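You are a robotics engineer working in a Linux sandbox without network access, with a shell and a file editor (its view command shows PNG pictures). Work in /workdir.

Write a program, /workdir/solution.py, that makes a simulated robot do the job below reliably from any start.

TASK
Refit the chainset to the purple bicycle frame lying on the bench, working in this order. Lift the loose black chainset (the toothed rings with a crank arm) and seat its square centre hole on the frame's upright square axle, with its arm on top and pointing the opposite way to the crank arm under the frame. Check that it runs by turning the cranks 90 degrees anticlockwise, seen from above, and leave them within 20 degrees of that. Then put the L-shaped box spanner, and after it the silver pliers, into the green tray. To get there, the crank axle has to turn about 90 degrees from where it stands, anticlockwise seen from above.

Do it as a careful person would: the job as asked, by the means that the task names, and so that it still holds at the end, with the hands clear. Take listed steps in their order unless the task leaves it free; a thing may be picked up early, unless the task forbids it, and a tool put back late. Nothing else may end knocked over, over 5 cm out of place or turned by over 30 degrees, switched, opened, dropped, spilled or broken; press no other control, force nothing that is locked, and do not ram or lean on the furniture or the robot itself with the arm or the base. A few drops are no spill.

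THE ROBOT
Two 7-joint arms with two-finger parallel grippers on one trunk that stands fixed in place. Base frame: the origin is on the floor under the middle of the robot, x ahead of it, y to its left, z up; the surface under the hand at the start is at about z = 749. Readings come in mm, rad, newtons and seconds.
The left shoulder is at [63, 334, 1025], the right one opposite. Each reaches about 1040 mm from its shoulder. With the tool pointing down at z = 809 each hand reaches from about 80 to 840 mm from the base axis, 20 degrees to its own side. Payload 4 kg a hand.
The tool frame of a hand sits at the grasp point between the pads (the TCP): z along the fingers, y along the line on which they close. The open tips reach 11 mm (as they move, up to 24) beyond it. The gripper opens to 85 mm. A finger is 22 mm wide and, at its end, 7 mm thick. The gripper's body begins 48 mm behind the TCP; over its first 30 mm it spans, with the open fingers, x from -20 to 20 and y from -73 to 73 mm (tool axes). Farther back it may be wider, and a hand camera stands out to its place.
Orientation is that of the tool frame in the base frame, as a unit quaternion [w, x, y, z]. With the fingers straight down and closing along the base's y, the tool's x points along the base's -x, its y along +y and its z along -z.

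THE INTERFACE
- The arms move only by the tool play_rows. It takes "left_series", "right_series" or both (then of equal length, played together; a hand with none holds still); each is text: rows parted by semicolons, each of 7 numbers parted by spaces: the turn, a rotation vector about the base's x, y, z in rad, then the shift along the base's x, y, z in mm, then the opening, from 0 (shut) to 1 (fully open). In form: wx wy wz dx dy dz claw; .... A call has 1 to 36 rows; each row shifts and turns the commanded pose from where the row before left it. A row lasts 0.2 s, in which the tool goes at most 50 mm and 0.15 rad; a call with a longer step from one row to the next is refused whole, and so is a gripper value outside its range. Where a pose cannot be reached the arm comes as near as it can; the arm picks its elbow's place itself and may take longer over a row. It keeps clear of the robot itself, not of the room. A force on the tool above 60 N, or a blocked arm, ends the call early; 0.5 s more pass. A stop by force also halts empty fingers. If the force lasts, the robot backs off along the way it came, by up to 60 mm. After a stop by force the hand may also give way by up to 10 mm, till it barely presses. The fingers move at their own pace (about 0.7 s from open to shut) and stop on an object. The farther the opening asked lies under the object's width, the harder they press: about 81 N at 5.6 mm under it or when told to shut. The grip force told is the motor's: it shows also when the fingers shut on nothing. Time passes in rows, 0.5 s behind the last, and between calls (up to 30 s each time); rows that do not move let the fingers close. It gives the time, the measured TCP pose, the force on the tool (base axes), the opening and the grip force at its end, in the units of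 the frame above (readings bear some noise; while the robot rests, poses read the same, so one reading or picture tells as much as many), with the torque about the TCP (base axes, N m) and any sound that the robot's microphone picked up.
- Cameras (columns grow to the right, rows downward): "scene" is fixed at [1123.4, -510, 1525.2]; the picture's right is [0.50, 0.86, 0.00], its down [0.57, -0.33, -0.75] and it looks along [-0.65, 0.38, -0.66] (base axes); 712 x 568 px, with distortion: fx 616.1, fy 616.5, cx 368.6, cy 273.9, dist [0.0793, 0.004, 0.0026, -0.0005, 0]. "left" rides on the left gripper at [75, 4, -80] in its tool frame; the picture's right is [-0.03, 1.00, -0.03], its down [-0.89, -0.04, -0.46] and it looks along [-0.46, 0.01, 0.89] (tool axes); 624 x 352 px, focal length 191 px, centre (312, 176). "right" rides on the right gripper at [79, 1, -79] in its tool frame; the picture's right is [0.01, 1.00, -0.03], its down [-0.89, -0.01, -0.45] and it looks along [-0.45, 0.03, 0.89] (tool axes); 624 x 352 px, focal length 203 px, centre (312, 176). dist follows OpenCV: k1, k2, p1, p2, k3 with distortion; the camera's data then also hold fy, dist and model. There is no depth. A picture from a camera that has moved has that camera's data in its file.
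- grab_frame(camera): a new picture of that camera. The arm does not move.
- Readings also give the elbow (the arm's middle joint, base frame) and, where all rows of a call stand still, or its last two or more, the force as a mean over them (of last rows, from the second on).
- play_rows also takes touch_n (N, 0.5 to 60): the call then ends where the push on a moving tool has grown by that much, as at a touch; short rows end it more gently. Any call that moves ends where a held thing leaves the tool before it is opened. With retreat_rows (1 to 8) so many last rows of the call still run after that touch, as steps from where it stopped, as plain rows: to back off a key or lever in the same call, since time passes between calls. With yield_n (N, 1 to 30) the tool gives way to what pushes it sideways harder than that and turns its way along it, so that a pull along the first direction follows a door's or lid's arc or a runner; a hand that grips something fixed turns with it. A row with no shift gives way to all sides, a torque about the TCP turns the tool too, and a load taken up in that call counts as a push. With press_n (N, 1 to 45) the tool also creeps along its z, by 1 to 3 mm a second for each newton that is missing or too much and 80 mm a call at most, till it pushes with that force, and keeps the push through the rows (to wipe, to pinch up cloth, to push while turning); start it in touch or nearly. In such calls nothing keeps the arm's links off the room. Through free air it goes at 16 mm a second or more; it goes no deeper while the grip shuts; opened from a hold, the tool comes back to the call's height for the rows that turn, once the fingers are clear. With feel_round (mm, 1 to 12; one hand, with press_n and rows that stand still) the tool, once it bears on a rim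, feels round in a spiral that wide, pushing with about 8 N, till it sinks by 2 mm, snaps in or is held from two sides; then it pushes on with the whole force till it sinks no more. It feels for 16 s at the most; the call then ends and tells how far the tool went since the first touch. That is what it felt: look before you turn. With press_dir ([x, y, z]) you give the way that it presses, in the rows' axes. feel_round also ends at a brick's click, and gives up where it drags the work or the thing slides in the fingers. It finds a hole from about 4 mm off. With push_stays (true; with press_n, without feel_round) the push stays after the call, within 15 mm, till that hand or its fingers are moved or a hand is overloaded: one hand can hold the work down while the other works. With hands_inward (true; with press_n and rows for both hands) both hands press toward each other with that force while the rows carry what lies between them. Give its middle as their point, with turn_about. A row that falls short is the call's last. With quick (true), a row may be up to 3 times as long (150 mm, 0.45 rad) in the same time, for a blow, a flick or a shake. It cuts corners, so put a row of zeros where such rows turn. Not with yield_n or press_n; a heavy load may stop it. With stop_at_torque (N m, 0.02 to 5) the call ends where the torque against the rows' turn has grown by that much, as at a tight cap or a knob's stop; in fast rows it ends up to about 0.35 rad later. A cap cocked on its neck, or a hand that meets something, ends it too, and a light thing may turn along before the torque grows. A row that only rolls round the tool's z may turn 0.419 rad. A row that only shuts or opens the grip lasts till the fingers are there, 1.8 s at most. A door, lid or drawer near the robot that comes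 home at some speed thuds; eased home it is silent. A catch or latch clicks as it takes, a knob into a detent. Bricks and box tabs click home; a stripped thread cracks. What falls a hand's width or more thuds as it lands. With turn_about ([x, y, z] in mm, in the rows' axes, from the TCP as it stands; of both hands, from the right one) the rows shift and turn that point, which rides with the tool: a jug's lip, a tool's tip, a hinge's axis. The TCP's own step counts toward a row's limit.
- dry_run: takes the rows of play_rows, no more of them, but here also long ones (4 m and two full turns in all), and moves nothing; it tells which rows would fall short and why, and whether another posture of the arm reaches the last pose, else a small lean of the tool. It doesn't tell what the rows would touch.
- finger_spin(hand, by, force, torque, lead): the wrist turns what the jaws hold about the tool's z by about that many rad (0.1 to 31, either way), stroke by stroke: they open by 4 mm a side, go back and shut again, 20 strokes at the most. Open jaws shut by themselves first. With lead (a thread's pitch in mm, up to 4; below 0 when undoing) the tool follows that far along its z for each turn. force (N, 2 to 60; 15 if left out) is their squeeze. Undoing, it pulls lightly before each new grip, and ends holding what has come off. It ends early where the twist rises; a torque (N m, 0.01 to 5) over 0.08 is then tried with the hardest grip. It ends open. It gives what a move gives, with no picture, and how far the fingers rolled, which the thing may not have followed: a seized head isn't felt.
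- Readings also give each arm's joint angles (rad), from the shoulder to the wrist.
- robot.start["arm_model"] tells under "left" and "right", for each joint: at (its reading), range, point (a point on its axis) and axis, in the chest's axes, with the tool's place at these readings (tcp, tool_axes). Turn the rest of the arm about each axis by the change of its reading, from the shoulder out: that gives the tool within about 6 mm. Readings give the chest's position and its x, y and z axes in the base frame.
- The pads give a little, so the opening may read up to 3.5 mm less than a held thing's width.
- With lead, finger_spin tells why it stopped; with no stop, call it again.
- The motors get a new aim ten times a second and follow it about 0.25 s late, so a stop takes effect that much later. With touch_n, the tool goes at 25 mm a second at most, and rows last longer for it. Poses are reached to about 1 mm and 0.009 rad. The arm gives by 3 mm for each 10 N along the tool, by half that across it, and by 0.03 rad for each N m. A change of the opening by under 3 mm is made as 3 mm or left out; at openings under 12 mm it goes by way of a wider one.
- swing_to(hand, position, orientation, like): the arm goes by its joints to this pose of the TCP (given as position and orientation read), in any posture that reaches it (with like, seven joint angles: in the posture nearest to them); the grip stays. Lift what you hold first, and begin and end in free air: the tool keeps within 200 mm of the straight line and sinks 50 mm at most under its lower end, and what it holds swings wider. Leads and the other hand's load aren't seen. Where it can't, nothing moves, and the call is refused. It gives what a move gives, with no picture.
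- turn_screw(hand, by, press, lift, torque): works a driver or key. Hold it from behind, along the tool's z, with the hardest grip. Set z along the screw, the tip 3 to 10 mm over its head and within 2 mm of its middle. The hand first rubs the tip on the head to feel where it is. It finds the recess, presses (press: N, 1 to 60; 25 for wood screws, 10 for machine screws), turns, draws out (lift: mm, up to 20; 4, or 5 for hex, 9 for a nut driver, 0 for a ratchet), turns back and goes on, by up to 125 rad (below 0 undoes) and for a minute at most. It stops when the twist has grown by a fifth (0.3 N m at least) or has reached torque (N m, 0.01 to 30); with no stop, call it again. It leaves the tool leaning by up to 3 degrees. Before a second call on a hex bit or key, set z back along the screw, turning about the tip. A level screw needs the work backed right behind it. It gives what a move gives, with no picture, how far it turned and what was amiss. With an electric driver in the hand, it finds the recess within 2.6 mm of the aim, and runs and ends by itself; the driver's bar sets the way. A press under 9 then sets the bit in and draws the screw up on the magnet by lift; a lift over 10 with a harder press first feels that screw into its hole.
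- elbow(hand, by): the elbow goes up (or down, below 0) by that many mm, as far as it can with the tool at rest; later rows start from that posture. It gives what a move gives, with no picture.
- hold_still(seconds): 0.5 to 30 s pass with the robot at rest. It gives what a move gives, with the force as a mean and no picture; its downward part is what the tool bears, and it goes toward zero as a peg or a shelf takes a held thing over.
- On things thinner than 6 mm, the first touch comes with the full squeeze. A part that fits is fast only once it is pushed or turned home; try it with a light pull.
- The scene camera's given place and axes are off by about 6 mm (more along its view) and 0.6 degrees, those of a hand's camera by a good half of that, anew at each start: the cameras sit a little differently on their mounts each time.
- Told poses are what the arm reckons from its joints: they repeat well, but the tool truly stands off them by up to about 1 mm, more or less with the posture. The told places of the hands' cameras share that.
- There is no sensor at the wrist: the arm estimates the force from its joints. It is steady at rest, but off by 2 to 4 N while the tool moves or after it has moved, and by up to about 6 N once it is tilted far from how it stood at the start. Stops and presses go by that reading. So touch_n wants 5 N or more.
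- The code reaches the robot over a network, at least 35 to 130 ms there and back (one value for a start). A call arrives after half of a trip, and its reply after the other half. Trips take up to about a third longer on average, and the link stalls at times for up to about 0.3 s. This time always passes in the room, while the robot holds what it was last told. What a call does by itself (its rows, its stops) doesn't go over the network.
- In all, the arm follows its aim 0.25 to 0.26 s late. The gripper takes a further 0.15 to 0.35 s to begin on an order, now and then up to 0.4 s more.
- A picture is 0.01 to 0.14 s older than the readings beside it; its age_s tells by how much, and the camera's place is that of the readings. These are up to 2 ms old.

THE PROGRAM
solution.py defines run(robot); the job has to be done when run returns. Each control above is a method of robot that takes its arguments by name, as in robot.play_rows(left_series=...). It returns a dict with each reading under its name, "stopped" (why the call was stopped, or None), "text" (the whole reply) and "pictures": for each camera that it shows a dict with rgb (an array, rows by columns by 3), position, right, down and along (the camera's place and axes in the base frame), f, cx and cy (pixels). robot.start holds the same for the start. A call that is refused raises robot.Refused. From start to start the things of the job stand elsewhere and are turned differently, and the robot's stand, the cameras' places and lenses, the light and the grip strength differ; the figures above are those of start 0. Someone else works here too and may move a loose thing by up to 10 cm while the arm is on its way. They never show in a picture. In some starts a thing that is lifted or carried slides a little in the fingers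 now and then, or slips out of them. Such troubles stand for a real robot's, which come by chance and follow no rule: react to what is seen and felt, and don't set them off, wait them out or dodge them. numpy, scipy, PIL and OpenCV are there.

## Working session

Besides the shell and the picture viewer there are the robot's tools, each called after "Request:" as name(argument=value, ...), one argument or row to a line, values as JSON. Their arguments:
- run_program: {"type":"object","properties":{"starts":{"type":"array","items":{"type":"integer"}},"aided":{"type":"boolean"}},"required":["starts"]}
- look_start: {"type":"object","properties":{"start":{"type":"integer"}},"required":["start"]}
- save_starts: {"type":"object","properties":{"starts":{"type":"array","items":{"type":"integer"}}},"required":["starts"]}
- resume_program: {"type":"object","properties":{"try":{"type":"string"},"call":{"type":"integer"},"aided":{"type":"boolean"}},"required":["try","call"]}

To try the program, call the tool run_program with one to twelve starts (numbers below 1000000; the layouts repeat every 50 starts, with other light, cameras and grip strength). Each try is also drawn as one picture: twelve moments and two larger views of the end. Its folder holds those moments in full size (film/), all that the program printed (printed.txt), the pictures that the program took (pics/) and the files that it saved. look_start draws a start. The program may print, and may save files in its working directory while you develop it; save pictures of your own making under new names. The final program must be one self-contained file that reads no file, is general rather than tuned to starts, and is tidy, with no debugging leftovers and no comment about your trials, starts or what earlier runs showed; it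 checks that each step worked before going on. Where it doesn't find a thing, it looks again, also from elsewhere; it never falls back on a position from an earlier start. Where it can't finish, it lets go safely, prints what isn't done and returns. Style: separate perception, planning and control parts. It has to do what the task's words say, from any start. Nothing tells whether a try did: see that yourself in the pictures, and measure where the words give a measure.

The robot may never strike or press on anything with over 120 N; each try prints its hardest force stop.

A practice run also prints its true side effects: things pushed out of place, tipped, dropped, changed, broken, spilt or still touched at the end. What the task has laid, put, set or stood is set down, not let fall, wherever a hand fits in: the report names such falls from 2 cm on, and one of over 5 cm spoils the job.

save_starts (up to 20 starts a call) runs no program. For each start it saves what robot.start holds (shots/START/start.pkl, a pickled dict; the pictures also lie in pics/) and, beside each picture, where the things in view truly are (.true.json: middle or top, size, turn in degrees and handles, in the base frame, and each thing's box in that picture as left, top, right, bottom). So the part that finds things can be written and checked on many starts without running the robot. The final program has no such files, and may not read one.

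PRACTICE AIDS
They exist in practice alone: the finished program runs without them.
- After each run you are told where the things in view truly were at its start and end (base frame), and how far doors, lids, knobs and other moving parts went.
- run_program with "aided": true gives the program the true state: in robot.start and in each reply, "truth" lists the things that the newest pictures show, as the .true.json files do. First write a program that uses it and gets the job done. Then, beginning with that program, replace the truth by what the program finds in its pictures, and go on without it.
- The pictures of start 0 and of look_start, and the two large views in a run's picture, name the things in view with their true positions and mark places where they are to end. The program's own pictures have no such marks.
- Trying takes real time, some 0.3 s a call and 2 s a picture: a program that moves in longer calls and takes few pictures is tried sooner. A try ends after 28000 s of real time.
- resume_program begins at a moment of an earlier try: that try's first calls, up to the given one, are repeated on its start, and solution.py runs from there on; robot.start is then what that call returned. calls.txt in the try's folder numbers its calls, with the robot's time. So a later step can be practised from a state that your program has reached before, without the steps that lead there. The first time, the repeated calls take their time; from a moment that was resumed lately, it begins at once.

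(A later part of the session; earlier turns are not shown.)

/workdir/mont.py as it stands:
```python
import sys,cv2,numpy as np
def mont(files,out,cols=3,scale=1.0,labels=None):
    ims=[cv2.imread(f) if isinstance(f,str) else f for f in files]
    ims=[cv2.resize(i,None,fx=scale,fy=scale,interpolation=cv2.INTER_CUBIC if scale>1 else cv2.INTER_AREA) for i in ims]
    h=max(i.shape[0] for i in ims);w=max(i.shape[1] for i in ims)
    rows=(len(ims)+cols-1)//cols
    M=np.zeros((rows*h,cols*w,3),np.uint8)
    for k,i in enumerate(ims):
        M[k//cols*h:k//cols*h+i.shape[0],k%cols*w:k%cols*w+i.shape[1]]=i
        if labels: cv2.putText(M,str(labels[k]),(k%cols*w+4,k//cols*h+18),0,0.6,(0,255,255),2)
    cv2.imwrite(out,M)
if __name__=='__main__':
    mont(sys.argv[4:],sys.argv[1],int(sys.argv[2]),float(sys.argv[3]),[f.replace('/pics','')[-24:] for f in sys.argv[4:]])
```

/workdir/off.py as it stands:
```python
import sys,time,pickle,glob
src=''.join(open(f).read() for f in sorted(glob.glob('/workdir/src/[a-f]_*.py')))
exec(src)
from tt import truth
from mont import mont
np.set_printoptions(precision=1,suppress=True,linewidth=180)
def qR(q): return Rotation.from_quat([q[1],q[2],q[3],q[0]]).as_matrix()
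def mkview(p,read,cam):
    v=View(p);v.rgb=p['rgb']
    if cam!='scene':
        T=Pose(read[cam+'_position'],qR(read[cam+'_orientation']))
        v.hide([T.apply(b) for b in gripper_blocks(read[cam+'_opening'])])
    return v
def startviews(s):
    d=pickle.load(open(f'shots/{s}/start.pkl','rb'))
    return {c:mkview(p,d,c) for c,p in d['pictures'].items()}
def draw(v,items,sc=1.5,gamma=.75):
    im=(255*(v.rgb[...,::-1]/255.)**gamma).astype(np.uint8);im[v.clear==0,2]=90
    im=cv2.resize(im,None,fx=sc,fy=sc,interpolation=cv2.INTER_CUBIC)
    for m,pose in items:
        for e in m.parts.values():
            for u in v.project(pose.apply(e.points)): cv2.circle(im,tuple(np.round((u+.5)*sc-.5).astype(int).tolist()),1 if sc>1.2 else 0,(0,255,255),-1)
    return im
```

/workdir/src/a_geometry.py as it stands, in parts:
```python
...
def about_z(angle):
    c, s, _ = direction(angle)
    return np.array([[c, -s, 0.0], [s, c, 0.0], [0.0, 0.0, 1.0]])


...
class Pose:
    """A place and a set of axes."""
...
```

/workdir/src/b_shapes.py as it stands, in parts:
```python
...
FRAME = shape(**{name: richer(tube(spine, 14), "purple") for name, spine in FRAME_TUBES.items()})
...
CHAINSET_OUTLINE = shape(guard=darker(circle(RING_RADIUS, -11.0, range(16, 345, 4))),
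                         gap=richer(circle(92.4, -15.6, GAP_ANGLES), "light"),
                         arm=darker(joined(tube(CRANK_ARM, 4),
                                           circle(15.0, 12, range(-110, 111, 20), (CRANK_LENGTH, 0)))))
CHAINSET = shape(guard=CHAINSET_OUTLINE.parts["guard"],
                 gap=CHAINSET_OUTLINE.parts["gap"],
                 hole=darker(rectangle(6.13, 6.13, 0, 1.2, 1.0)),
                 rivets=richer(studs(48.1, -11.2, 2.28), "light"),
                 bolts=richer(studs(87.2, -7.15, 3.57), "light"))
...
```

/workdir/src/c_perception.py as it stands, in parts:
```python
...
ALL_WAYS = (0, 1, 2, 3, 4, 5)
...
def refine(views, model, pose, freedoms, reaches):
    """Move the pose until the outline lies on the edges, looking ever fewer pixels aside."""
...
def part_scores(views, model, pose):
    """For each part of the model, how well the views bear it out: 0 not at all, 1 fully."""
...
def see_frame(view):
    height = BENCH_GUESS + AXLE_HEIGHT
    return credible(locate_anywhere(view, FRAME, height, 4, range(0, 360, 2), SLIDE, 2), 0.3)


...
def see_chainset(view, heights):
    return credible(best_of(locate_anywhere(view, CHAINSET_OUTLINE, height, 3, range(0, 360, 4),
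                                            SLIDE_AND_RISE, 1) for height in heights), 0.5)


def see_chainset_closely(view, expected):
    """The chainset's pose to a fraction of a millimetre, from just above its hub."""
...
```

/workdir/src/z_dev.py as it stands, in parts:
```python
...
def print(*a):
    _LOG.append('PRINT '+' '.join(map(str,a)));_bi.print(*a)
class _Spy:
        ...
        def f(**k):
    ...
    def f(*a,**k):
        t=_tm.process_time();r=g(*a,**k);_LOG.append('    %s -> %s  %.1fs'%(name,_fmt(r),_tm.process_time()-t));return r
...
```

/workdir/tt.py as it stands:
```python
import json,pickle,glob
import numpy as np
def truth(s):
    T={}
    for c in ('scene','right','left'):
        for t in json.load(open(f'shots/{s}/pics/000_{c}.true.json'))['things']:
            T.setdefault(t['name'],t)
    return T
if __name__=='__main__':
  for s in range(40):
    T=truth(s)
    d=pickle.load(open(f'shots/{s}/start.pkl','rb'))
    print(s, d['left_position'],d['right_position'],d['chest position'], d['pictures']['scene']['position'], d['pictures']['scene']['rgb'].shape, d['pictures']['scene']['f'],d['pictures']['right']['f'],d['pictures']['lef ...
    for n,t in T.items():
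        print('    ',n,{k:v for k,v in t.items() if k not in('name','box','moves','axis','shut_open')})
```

Request:
run_program(
  starts=[3],
  aided=true,
)

```text
start 3: the program ran to its end; ended at 167 s after 97 calls; force stops 1, the hardest at 83 N; side effects: grease tub/cap was pushed out of place; duct tape was pushed out of place; bike frame was pushed out of place; chain whip was pushed out of place; gear cable was pushed out of place; rear cable was pushed out of place; picture: runs/008_start3/film.png
truly, at the start (base frame, mm): crank axle middle [743.0, 58.0, 810.0], turned to 4.4 degrees (shut 0.0, open 360.0); box spanner middle [408.0, -226.0, 755.0], turned -93.0 degrees; tool tray middle [504.0, 176.0, 762.0], turned -168.0 degrees; pliers middle [595.0, -471.0, 747.0], turned -80.0 degrees; crank bolt middle [539.0, 1.0, 754.0], turned -93.0 degrees; swing arm middle [744.0, 340.0, 846.0], turned to -0.0 degrees (shut 0.0, open 4.0)
truly, at the end (base frame, mm): crank axle middle [617.0, -70.0, 818.0], turned to 5.2 degrees (shut 0.0, open 360.0); box spanner middle [408.0, -226.0, 755.0], turned -93.0 degrees; tool tray middle [504.0, 175.0, 762.0], turned -168.0 degrees; pliers middle [595.0, -471.0, 747.0], turned -80.0 degrees; derailleur cage middle [313.0, 414.0, 886.0], turned to -0.0 degrees (shut 0.0, open 70.0); pedal middle [489.0, -673.0, 753.0], turned 11.0 degrees; spare pedal middle [419.0, -643.0, 753.0], turned -42.0 degrees; pliers handle middle [602.0, -466.0, 748.0], turned to -0.0 degrees (shut -6.0, open 32.0); pedal platform middle [500.0, -728.0, 753.0], turned to 0.0 degrees (shut 0.0, open 360.0); spare pedal platform middle [382.0, -684.0, 753.0], turned to 0.0 degrees (shut 0.0, open 360.0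)
truly, parts that move: crank axle turns from 0 (shut) to 360 (open) degrees: 4.4 at the start, 3.9 to 5.2 on the way, 5.2 at the end; swing arm turns from 0 (shut) to 4 (open) degrees: -0 at the start, -0 to -0 on the way, -0 at the end; pliers handle turns from -6 (shut) to 32 (open) degrees: -0 at the start, -0 to -0 on the way, -0 at the end; pedal platform turns from 0 (shut) to 360 (open) degrees: 0 at the start, 0 to 0 on the way, 0 at the end; spare pedal platform turns from 0 (shut) to 360 (open) degrees: 0 at the start, 0 to 0 on the way, 0 at the end; derailleur cage turns from 0 (shut) to 70 (open) degrees: -0 at the start, -0 to -0 on the way, -0 at the end; ninth length of chain turns from -100 (shut) to 100 (open) degrees: -0 at the start, -0 to -0 on the way, -0 at the end; eighth length of chain turns from -100 (shut) to 100 (open) degrees: 0 at the start, 0 to 0 on the way, 0 at the end
Done: getting the arms ready
Setback: the left arm stopped: stopped in row 8 (left hand): the arm was blocked; the commanded pose is now the measured one
Setback: the chainset is no longer where it was seen
Setback: the chainset is no longer in the fingers as it was taken
Setback: the chainset is out of reach
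Setback: the axle is not where the frame was seen
Setback: the left arm stopped: stopped in row 13 (left hand): the force on the tool passed its limit at 83 N (the readings are from after the stop); the commanded pose is now the measured one
NOT done: seating the chainset
NOT done: turning the cranks
NOT done: putting the box spanner into the tray
NOT done: putting the pliers into the tray
```

```bash
cd /workdir && cut -c1-220 runs/008_start3/log.txt | head -90
```

```text
1 t2 play_ r n7  (385.9 -250.3 1174.7 y51.6 t0.1) op85.2 F[0.0, 0.6, -0.1] q[127, -5, 111, 81, 4, 97, 36]  
2 t5 play_ l n8  (426.9 169.0 1105.4 y-30.9 t0.2) op85.2 F[0.2, 0.7, -0.6] q[75, 22, 76, 84, -21, 91, 31]  
3 t12 swing r n1  (500.3 -560.0 1149.6 y0.2 t0.3) op85.2 F[1.3, 0.3, -0.7] q[-25, 27, 4, 53, -2, 101, 29]  
PRINT Done: getting the arms ready
4 t16 play_ l n13  (600.6 241.2 1130.0 y-90.3 t26.9) op85.2 F[-3.7, 0.3, 2.3] q[14, 37, 45, 53, -52, 107, 105]  
5 grab_frame {'camera': 'left'}
    see_frame -> (734.8 96.8 939.0 y-0.0 t0.0) s=0.40  0.4s
6 t19 play_ l n9  (568.7 -60.0 1099.4 y-74.7 t26.9) op85.2 F[-1.3, 0.3, 1.9] q[52, 37, 51, 61, -52, 82, 66]  
7 grab_frame {'camera': 'left'}
    see_chainset -> (680.1 -188.3 832.2 y98.0 t0.0) s=0.70  1.4s
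    plan_hub_grip -> (1.7 0.3 18.5 y-170.0 t30.0)  0.0s
8 t22 play_ l n9  (675.2 116.5 994.5 y-85.1 t30.0) op85.2 F[-1.9, 0.8, 1.7] q[23, 49, 44, 58, -61, 89, 100]  
9 grab_frame {'camera': 'left'}
10 t24 play_ l n4  (735.0 117.6 1028.4 y-84.9 t29.9) op85.2 F[-2.4, -0.3, 1.9] q[13, 58, 40, 26, -64, 99, 84]  
11 grab_frame {'camera': 'left'}
12 t25 play_ l n3  (734.6 96.3 989.2 y-85.1 t29.9) op85.2 F[-2.9, 0.3, 0.6] q[17, 59, 42, 34, -65, 93, 88]  
13 grab_frame {'camera': 'left'}
    see_axle -> (736.0 98.1 943.2 y-90.6 t0.0) s=0.87  1.0s
14 t30 play_ l n13  (737.9 96.0 989.6 y4.5 t30.1) op85.2 F[-1.3, 2.4, -0.2] q[55, 56, 75, 66, -54, 61, 3]  
15 grab_frame {'camera': 'left'}
16 t34 play_ l n17  (679.8 -187.0 895.5 y-71.5 t30.1) op85.2 F[-1.8, -0.1, 2.0] q[45, 66, 47, 40, -68, 69, 60]  
17 grab_frame {'camera': 'left'}
    see_chainset_closely -> (684.4 -189.0 832.9 y80.0 t0.6) s=0.98  0.8s
18 t36 play_ l n4  (685.0 -186.1 873.3 y-89.8 t29.6) op85.2 F[-3.1, 0.8, 0.8] q[32, 78, 43, 7, -68, 83, 62]  
19 t38 play_ l n2  (684.5 -186.6 873.5 y-89.9 t29.6) op53.2 F[-2.6, -0.2, 1.3] q[32, 78, 43, 7, -68, 83, 62]  
20 t42 play_ l n19 {'touch_n': 6} (685.2 -187.3 835.9 y-90.0 t29.7) op53.2 F[-1.2, -0.4, 2.8] q[35, 78, 41, 16, -68, 78, 69] stopped in row 19 (left hand): the force on t 
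21 t43 play_ l n1  (685.4 -187.1 837.6 y-89.8 t29.7) op53.2 F[-1.1, -0.1, 1.6] q[35, 78, 41, 16, -68, 79, 68]  
22 t45 play_ l n2  (684.8 -187.3 838.2 y-89.9 t29.6) op36.9 F[-1.2, -0.1, 0.8] q[35, 78, 41, 16, -68, 79, 68]  
23 t47 play_ l n22  (645.1 -161.0 844.4 y-86.5 t25.5) op36.9 F[-3.1, 2.0, -5.3] q[37, 75, 48, 22, -71, 87, 67] stopped in row 8 (left hand): the arm was blo 
PRINT Setback: the left arm stopped: stopped in row 8 (left hand): the arm was blocked; the commanded pose is now the measured one
24 t49 play_ l n20  (599.6 -131.7 846.1 y-84.3 t23.1) op36.4 F[-3.1, 0.2, -7.9] q[40, 72, 47, 30, -67, 93, 68] stopped in row 7 (left hand): the arm was blo 
25 t50 play_ l n2  (601.7 -132.3 852.2 y-84.2 t23.4) op52.0 F[-2.2, 0.0, 1.0] q[40, 72, 47, 29, -67, 93, 67]  
26 t52 play_ l n5  (588.5 -124.3 941.0 y-84.1 t23.3) op52.4 F[-1.2, 0.7, -0.4] q[39, 65, 46, 25, -64, 100, 62]  
27 t54 play_ l n2  (588.5 -124.2 941.1 y-84.1 t23.3) op85.2 F[-1.2, 0.7, -0.4] q[39, 65, 46, 25, -64, 100, 62]  
28 t56 play_ l n9  (569.6 -60.2 1101.3 y-75.1 t27.0) op85.2 F[-0.9, 0.7, 2.2] q[53, 37, 53, 60, -54, 84, 67]  
29 grab_frame {'camera': 'left'}
    see_chainset -> (584.0 -141.2 797.8 y96.9 t0.0) s=0.57  1.4s
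    plan_hub_grip -> (1.7 0.3 18.5 y-170.0 t30.0)  0.0s
30 t60 play_ l n9  (678.6 118.6 997.1 y-80.6 t29.9) op85.2 F[-1.9, 0.6, 1.2] q[25, 48, 47, 60, -63, 87, 97]  
31 grab_frame {'camera': 'left'}
32 t61 play_ l n4  (739.2 119.4 1033.2 y-80.5 t30.0) op85.2 F[-2.6, 0.5, 1.1] q[15, 57, 43, 30, -65, 96, 82]  
33 grab_frame {'camera': 'left'}
34 t63 play_ l n3  (738.9 97.8 992.6 y-80.5 t30.0) op85.2 F[-1.2, -0.4, 1.8] q[19, 58, 45, 38, -67, 91, 86]  
35 grab_frame {'camera': 'left'}
    see_axle -> (738.9 99.0 942.6 y-90.7 t0.0) s=0.85  1.0s
36 t67 play_ l n13  (739.7 99.5 993.7 y9.5 t30.1) op85.2 F[-0.1, 0.2, -1.4] q[55, 58, 79, 64, -56, 65, -2]  
37 grab_frame {'camera': 'left'}
38 t71 play_ l n19  (583.7 -139.2 860.7 y-73.2 t29.9) op85.2 F[-2.0, -0.4, 0.4] q[56, 55, 45, 77, -73, 57, 83]  
39 grab_frame {'camera': 'left'}
    rejected (582.2 -141.2 792.0 y90.6 t6.3) s=0.41
    see_chainset_closely -> None  0.7s
PRINT Setback: the chainset is no longer where it was seen
40 t74 play_ l n9  (569.9 -60.1 1100.6 y-74.8 t26.9) op85.2 F[-2.3, -0.7, 2.1] q[53, 38, 54, 61, -55, 83, 67]  
41 grab_frame {'camera': 'left'}
    see_chainset -> (581.8 -139.4 803.0 y95.8 t0.0) s=0.71  1.3s
    plan_hub_grip -> (1.7 0.3 18.5 y-170.0 t30.0)  0.0s
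42 t78 play_ l n9  (678.5 119.3 997.3 y-80.7 t30.0) op85.2 F[-1.9, -1.1, 0.9] q[26, 49, 48, 60, -64, 88, 97]  
43 grab_frame {'camera': 'left'}
44 t80 play_ l n4  (739.8 118.2 1032.9 y-80.7 t29.9) op85.2 F[-1.0, -0.6, 0.9] q[15, 57, 44, 29, -67, 97, 82]  
45 grab_frame {'camera': 'left'}
46 t81 play_ l n3  (738.4 99.4 991.0 y-80.7 t30.0) op85.2 F[-1.4, 0.1, 2.3] q[19, 58, 46, 38, -68, 92, 86]  
47 grab_frame {'camera': 'left'}
    see_axle -> (739.1 99.1 941.8 y-90.4 t0.0) s=0.86  0.9s
48 t86 play_ l n13  (739.4 97.9 992.7 y9.1 t30.3) op85.2 F[0.1, 3.4, 1.0] q[56, 59, 80, 64, -56, 65, -2]  
49 grab_frame {'camera': 'left'}
50 t90 play_ l n18  (581.1 -137.1 866.5 y-74.2 t30.2) op85.2 F[-2.0, 0.9, 0.5] q[57, 54, 47, 77, -74, 58, 84]  
51 grab_frame {'camera': 'left'}
    see_chainset_closely -> (577.5 -133.9 799.1 y91.9 t15.3) s=0.74  0.1s
52 t92 play_ l n5  (574.1 -128.7 838.7 y-82.7 t43.7) op85.2 F[-1.9, -0.5, 0.9] q[52, 52, 36, 95, -100, 48, 124]  
53 t93 play_ l n2  (574.0 -128.9 838.8 y-82.8 t43.7) op53.2 F[-1.9, -0.5, 0.9] q[52, 52, 36, 95, -100, 49, 123]  
54 t97 play_ l n19 {'touch_n': 6} (574.1 -127.8 800.6 y-82.8 t43.7) op53.2 F[-4.4, 1.5, 2.5] q[51, 56, 35, 95, -106, 48, 129] stopped in row 19 (left hand): the force on t 
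55 t98 play_ l n1  (574.1 -127.8 802.6 y-82.8 t43.7) op53.2 F[-1.4, 0.5, 1.8] q[51, 56, 35, 95, -105, 48, 129]  
56 t100 play_ l n2  (574.3 -127.7 803.0 y-82.8 t43.7) op36.9 F[-1.7, 0.5, 2.8] q[51, 56, 35, 95, -106, 48, 129]  
57 t105 play_ l n23  (739.3 101.1 1022.1 y-80.6 t30.2) op36.9 F[-1.2, -0.4, -8.0] q[17, 57, 44, 33, -66, 94, 82]  
58 t106 play_ l n2  (739.4 101.2 1018.4 y-80.3 t30.0) op36.9 F[-1.4, 0.7, -6.3] q[17, 57, 44, 32, -66, 94, 82]  
59 grab_frame {'camera': 'left'}
    see_chainset_closely -> (740.3 97.5 1012.9 y89.7 t0.4) s=0.76  0.7s
60 t108 play_ l n3  (737.7 102.8 994.9 y-80.3 t29.4) op36.9 F[-0.8, 0.4, -7.0] q[19, 57, 44, 38, -65, 92, 86]  
61 grab_frame {'camera': 'left'}
    see_chainset_closely -> (738.6 99.2 989.6 y89.6 t0.2) s=0.91  0.1s
62 t109 play_ l n2  (738.5 103.1 987.0 y-80.7 t29.6) op36.9 F[-1.5, 0.3, -7.4] q[20, 57, 46, 40, -67, 91, 87]  
63 grab_frame {'camera': 'left'}
    see_chainset_closely -> (739.4 99.9 981.8 y89.6 t0.3) s=0.95  0.1s
64 t111 play_ l n2  (738.2 101.9 984.3 y-80.3 t29.6) op36.9 F[-2.9, -0.4, -6.0] q[19, 58, 46, 39, -67, 91, 87]  
65 t115 play_ l n16 {'touch_n': 8} (738.5 102.1 950.3 y-80.4 t29.3) op36.9 F[-3.3, -0.2, -4.6] q[20, 59, 44, 43, -66, 88, 90] stopped in row 16 (left hand): the force on t 
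66 t118 play_ l n15 {'press_n': 40} (737.9 102.1 948.8 y-80.8 t30.3) op36.9 F[-7.2, 2.6, 31.8] q[20, 59, 43, 44, -66, 87, 91]  snap
67 t121 play_ l n10 {'press_n': 6} (738.1 102.0 949.2 y-80.5 t29.5) op36.9 F[-3.4, 0.7, -5.1] q[20, 59, 43, 43, -65, 87, 90]  
68 grab_frame {'camera': 'left'}
    rejected (737.1 102.2 934.3 y80.0 t9.3) s=0.48
    see_chainset_closely -> None  1.0s
```

View /workdir/runs/008_start3/film.png

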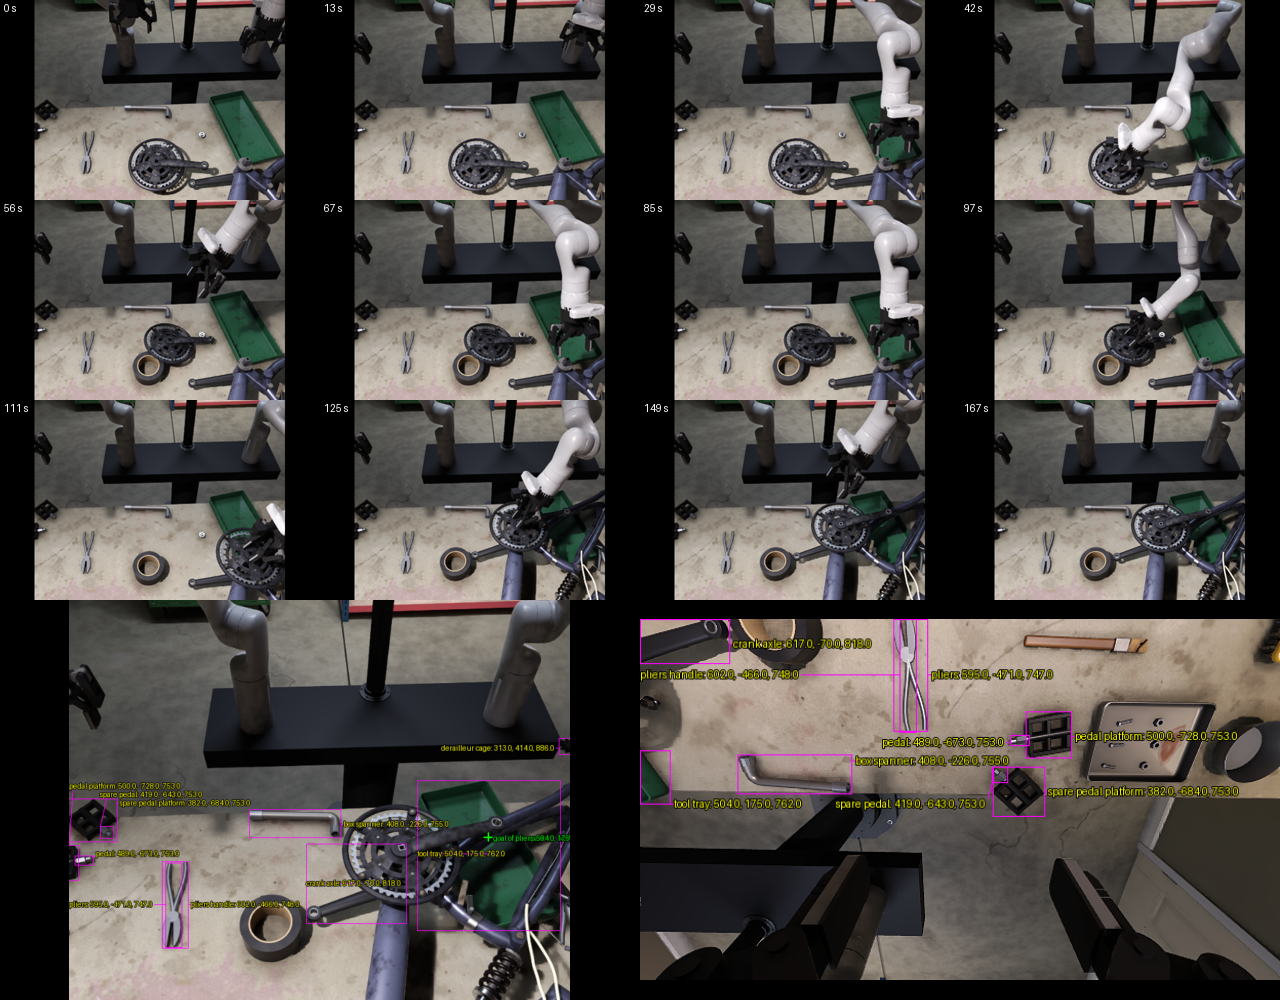

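```bash
cd /workdir && cat > rv.py <<'E'
from off import *
from PIL import Image
import os
class Run:
    def __init__(s,n):
        s.dir=glob.glob('runs/%03d_*'%int(n))[0];s.rec=pickle.load(open(s.dir+'/rec.pkl','rb'));s.log=open(s.dir+'/log.txt').read().split('\n')
    def view(s,n,cam=None,err=(0,0,0)):
        read={}
        for k,name,a,r in s.rec[:n+1]:
            if isinstance(r,dict): read.update(r)
        cam=cam or a['camera'];p=dict(r['pictures'][cam]);p['rgb']=np.array(Image.open(f'{s.dir}/pics/{n:03d}_{cam}.png').convert('RGB'))
        v=mkview(p,read,cam);v.read=read;v.truth={t['name']:t for t in read.get('truth',[])}
        if cam!='scene':v.hand=Pose(read[cam+'_position'],qR(read[cam+'_orientation']))
        return v
    def looks(s,what):
        out=[];last=None
        for l in s.log:
            if 'grab_frame' in l:last=int(l.split()[0])
            if l.strip().startswith(what+' ->'):out.append((last,l))
        return out
def ps(V,m,p): return {k:round(float(x),2) for k,x in part_scores(V,m,p).items()}
def fmt(v):
    if isinstance(v,Sighting): return '%s s=%.2f'%(fmt(v.pose),v.score)
    if isinstance(v,Pose): return '(%.1f %.1f %.1f y%.1f t%.1f)'%(*v.p,v.yaw,v.slope)
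    return str(v)
E
python - <<'E'
from rv import *
R=Run(8);ims=[]
v=R.view(5);f=see_frame(v);print(fmt(f),ps([v],FRAME,f.pose));ims.append(draw(v,[(FRAME,f.pose)]))
v=R.view(7);c=see_chainset(v,782+np.arange(5)*16);print(fmt(c),ps([v],CHAINSET_OUTLINE,c.pose));ims.append(draw(v,[(CHAINSET_OUTLINE,c.pose)]))
v=R.view(17);c=see_chainset_closely(v,c.pose);print(fmt(c));ims.append(draw(v,[(CHAINSET,c.pose)]))
v=R.view(29);c=see_chainset(v,782+np.arange(5)*16);print(fmt(c),ps([v],CHAINSET_OUTLINE,c.pose));ims.append(draw(v,[(CHAINSET_OUTLINE,c.pose)]))
v=R.view(39);ims.append(draw(v,[(CHAINSET,c.pose)]))
v=R.view(68);p=refine([v],CHAINSET,Pose([736,98,944],about_z(89.6)),ALL_WAYS,(8,6,4,3,2,2,1.5));print(fmt(p),ps([v],CHAINSET,p));ims.append(draw(v,[(CHAINSET,p)]))
mont(ims,'v/m.png',2)
E
```

```text
Traceback (most recent call last):
  File "<stdin>", line 3, in <module>
  File "/workdir/rv.py", line 11, in view
    cam=cam or a['camera'];p=dict(r['pictures'][cam]);p['rgb']=np.array(Image.open(f'{s.dir}/pics/{n:03d}_{cam}.png').convert('RGB'))
                                                                        ~~~~~~~~~~^^^^^^^^^^^^^^^^^^^^^^^^^^^^^^^^^^^
FileNotFoundError: [Errno 2] No such file or directory: 'runs/008_start3/pics/005_left.png'
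```

View /workdir/v/m.png

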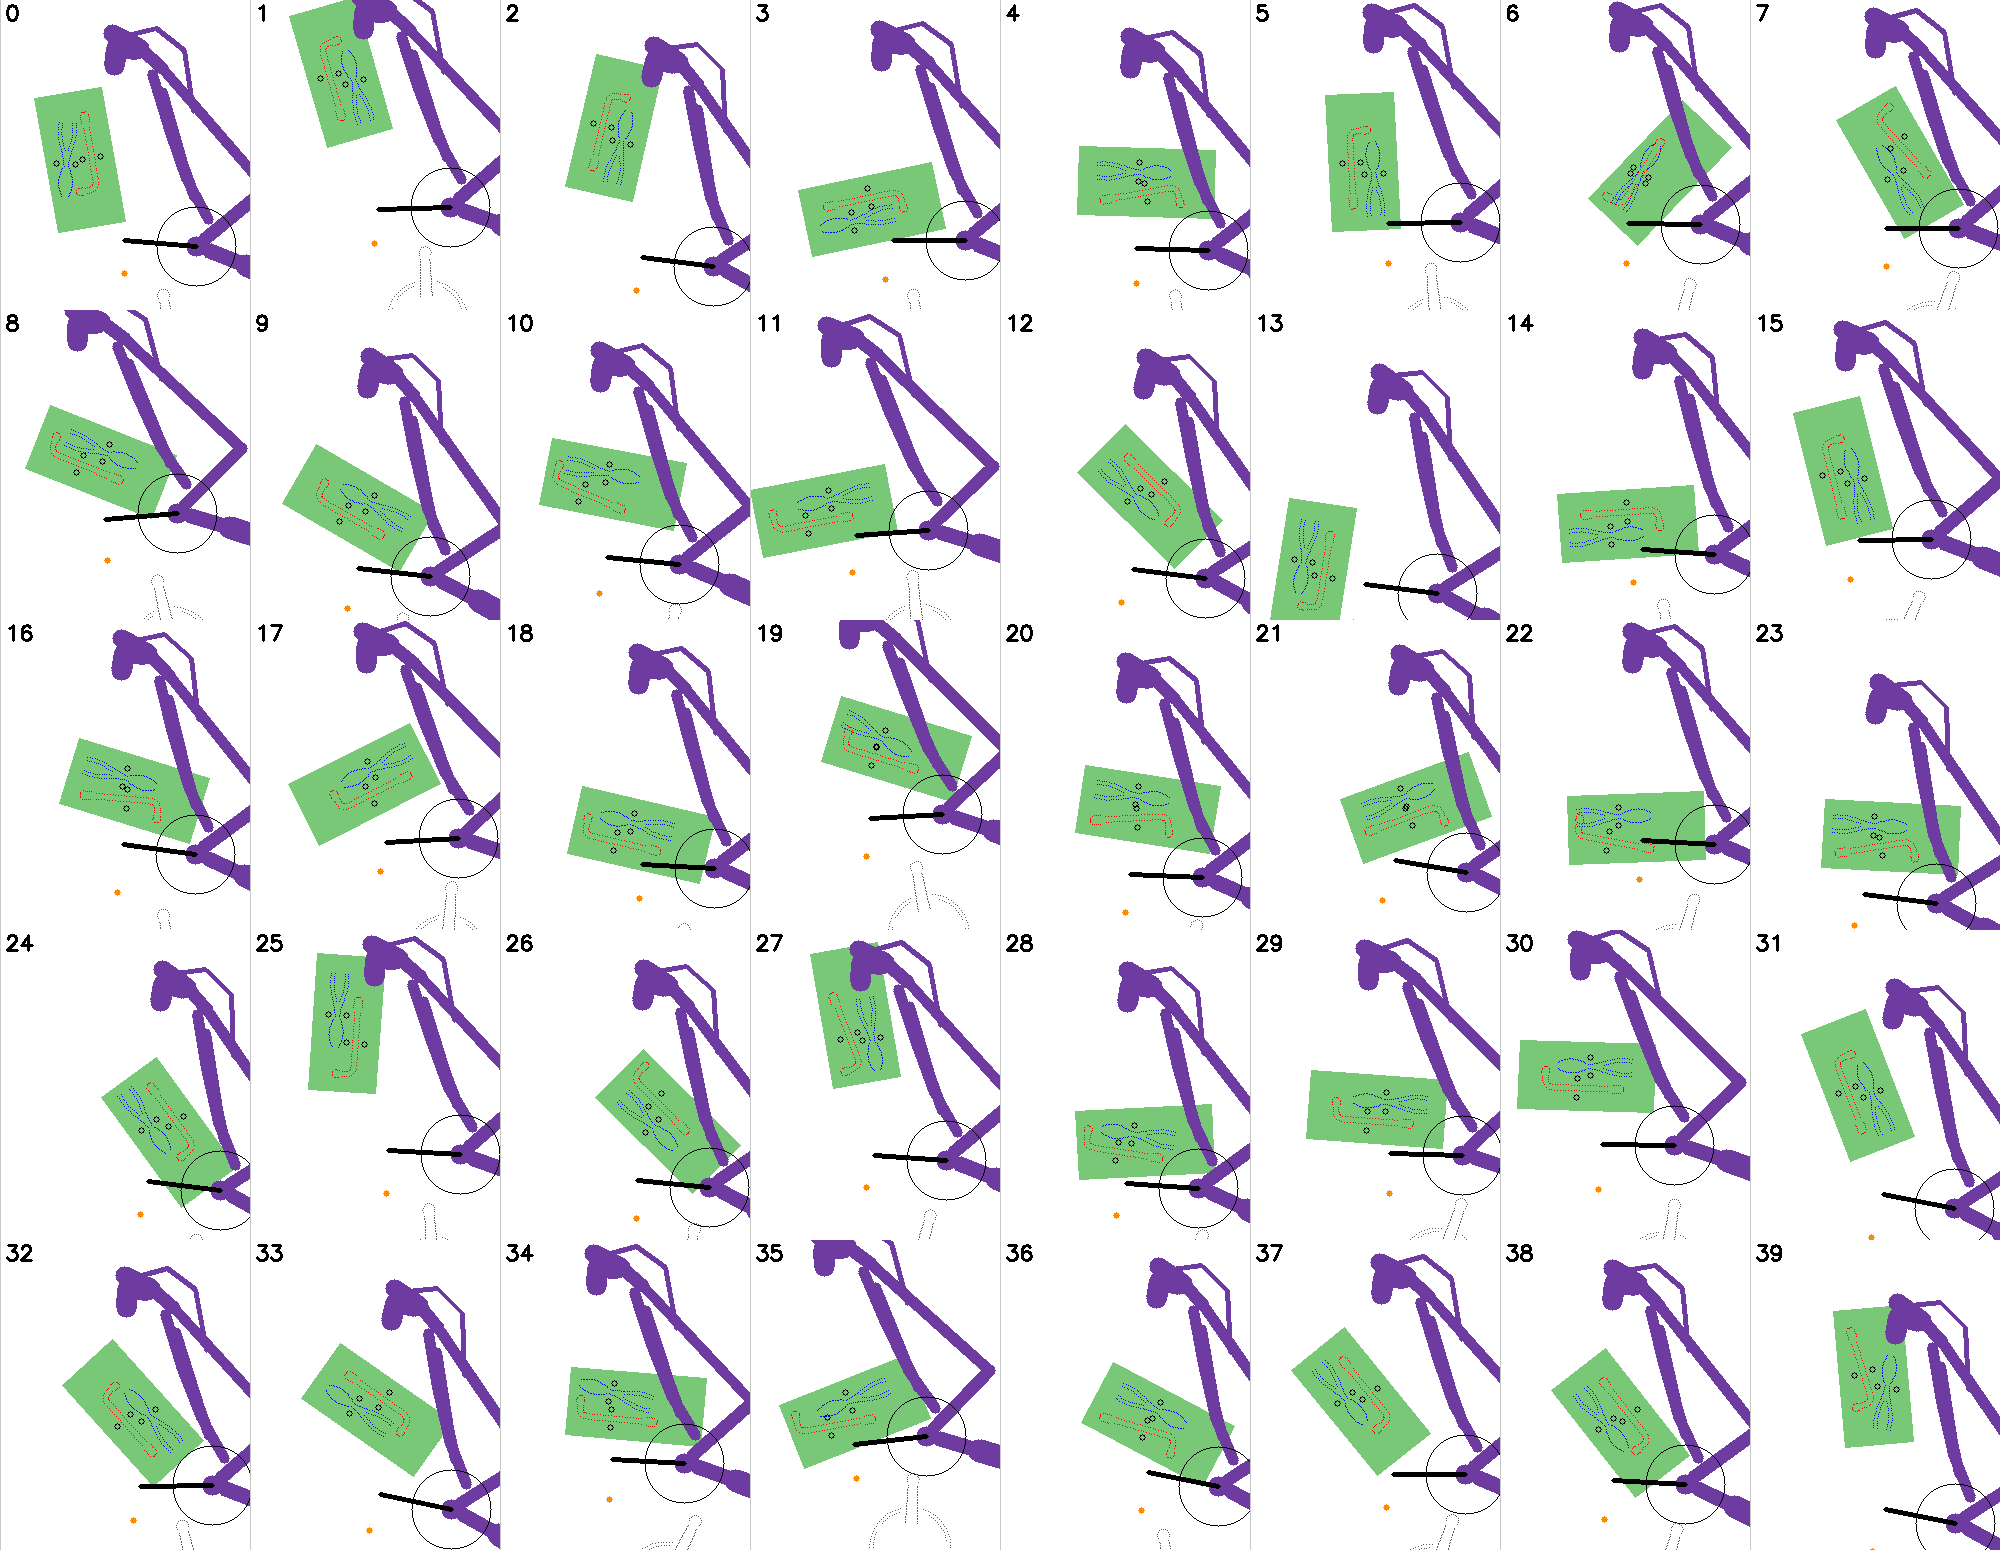

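```bash
cd /workdir && ls runs/008_start3/pics | grep png | tr '\n' ' '; head -12 runs/008_start3/calls.txt; grep grab runs/008_start3/log.txt | cut -d' ' -f1 | tr '\n' ' '
```

```text
000_left.png 000_right.png 000_scene.png 007_left.png 010_left.png 012_left.png 015_left.png 017_left.png 020_left.png 022_left.png 038_left.png 040_left.png 043_left.png 045_left.png 048_left.png 050_left.png 053_left.png 055_left.png 058_left.png 060_left.png 063_left.png 065_left.png 076_left.png 078_left.png 080_left.png 087_left.png 096_left.png 098_left.png 101_left.png 103_left.png 105_left.png 107_left.png 110_left.png 112_left.png 114_left.png 116_left.png 119_left.png 1 2.3 s play_rows
2 5.0 s play_rows
3 12.5 s swing_to
4 15.8 s play_rows
5 15.9 s grab_frame
6 18.7 s play_rows
7 18.7 s grab_frame
8 22.5 s play_rows
9 22.6 s grab_frame
10 24.0 s play_rows
11 24.1 s grab_frame
12 25.2 s play_rows
5 7 9 11 13 15 17 29 31 33 35 37 39 41 43 45 47 49 51 59 61 63 68 75 77 79 81 83 85 87 89 91 93 95 
```

```bash
cd /workdir && python - <<'E'
s=open('rv.py').read()
s=s.replace("p['rgb']=np.array(Image.open(f'{s.dir}/pics/{n:03d}_{cam}.png').convert('RGB'))","files=[f for f in sorted(glob.glob(s.dir+'/pics/*.png')) if '/000_' not in f];idx=[x[0] for x in s.rec if x[1]=='grab_frame']\n        p['rgb']=np.array(Image.open(files[idx.index(n)] if n else f'{s.dir}/pics/000_{cam}.png').convert('RGB'))")
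open('rv.py','w').write(s)
E
cat > t5.py <<'E'
from rv import *
R=Run(8);ims=[]
v=R.view(5);f=see_frame(v);print(fmt(f),ps([v],FRAME,f.pose));ims.append(draw(v,[(FRAME,f.pose)]))
v=R.view(7);c=see_chainset(v,782+np.arange(5)*16);print(fmt(c),ps([v],CHAINSET_OUTLINE,c.pose));ims.append(draw(v,[(CHAINSET_OUTLINE,c.pose)]))
v=R.view(17);c=see_chainset_closely(v,c.pose);print(fmt(c));ims.append(draw(v,[(CHAINSET,c.pose)]))
v=R.view(29);c=see_chainset(v,782+np.arange(5)*16);print(fmt(c),ps([v],CHAINSET_OUTLINE,c.pose));ims.append(draw(v,[(CHAINSET_OUTLINE,c.pose)]))
v=R.view(39);ims.append(draw(v,[(CHAINSET,c.pose)]))
v=R.view(68);p=refine([v],CHAINSET,Pose([736,98,944],about_z(89.6)),ALL_WAYS,(8,6,4,3,2,2,1.5));print(fmt(p),ps([v],CHAINSET,p));ims.append(draw(v,[(CHAINSET,p)]))
mont(ims,'v/m.png',2)
E
python t5.py
```

```text
(734.8 96.8 939.0 y-0.0 t0.0) s=0.40 {'down': 0.84, 'link': 0.52, 'seat': 0.14, 'upper_stay': 0.81}
(680.1 -188.3 832.2 y98.0 t0.0) s=0.70 {'guard': 0.96, 'gap': 0.95, 'arm': 0.53}
(681.8 -190.1 832.9 y80.0 t0.7) s=0.98
(580.6 -138.8 791.1 y96.7 t0.0) s=0.68 {'guard': 0.9, 'gap': 0.81, 'arm': 0.57}
(736.9 97.6 944.1 y89.3 t1.0) {'guard': 0.88, 'gap': 0.97, 'hole': -0.5, 'rivets': 0.98, 'bolts': 0.94}
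```

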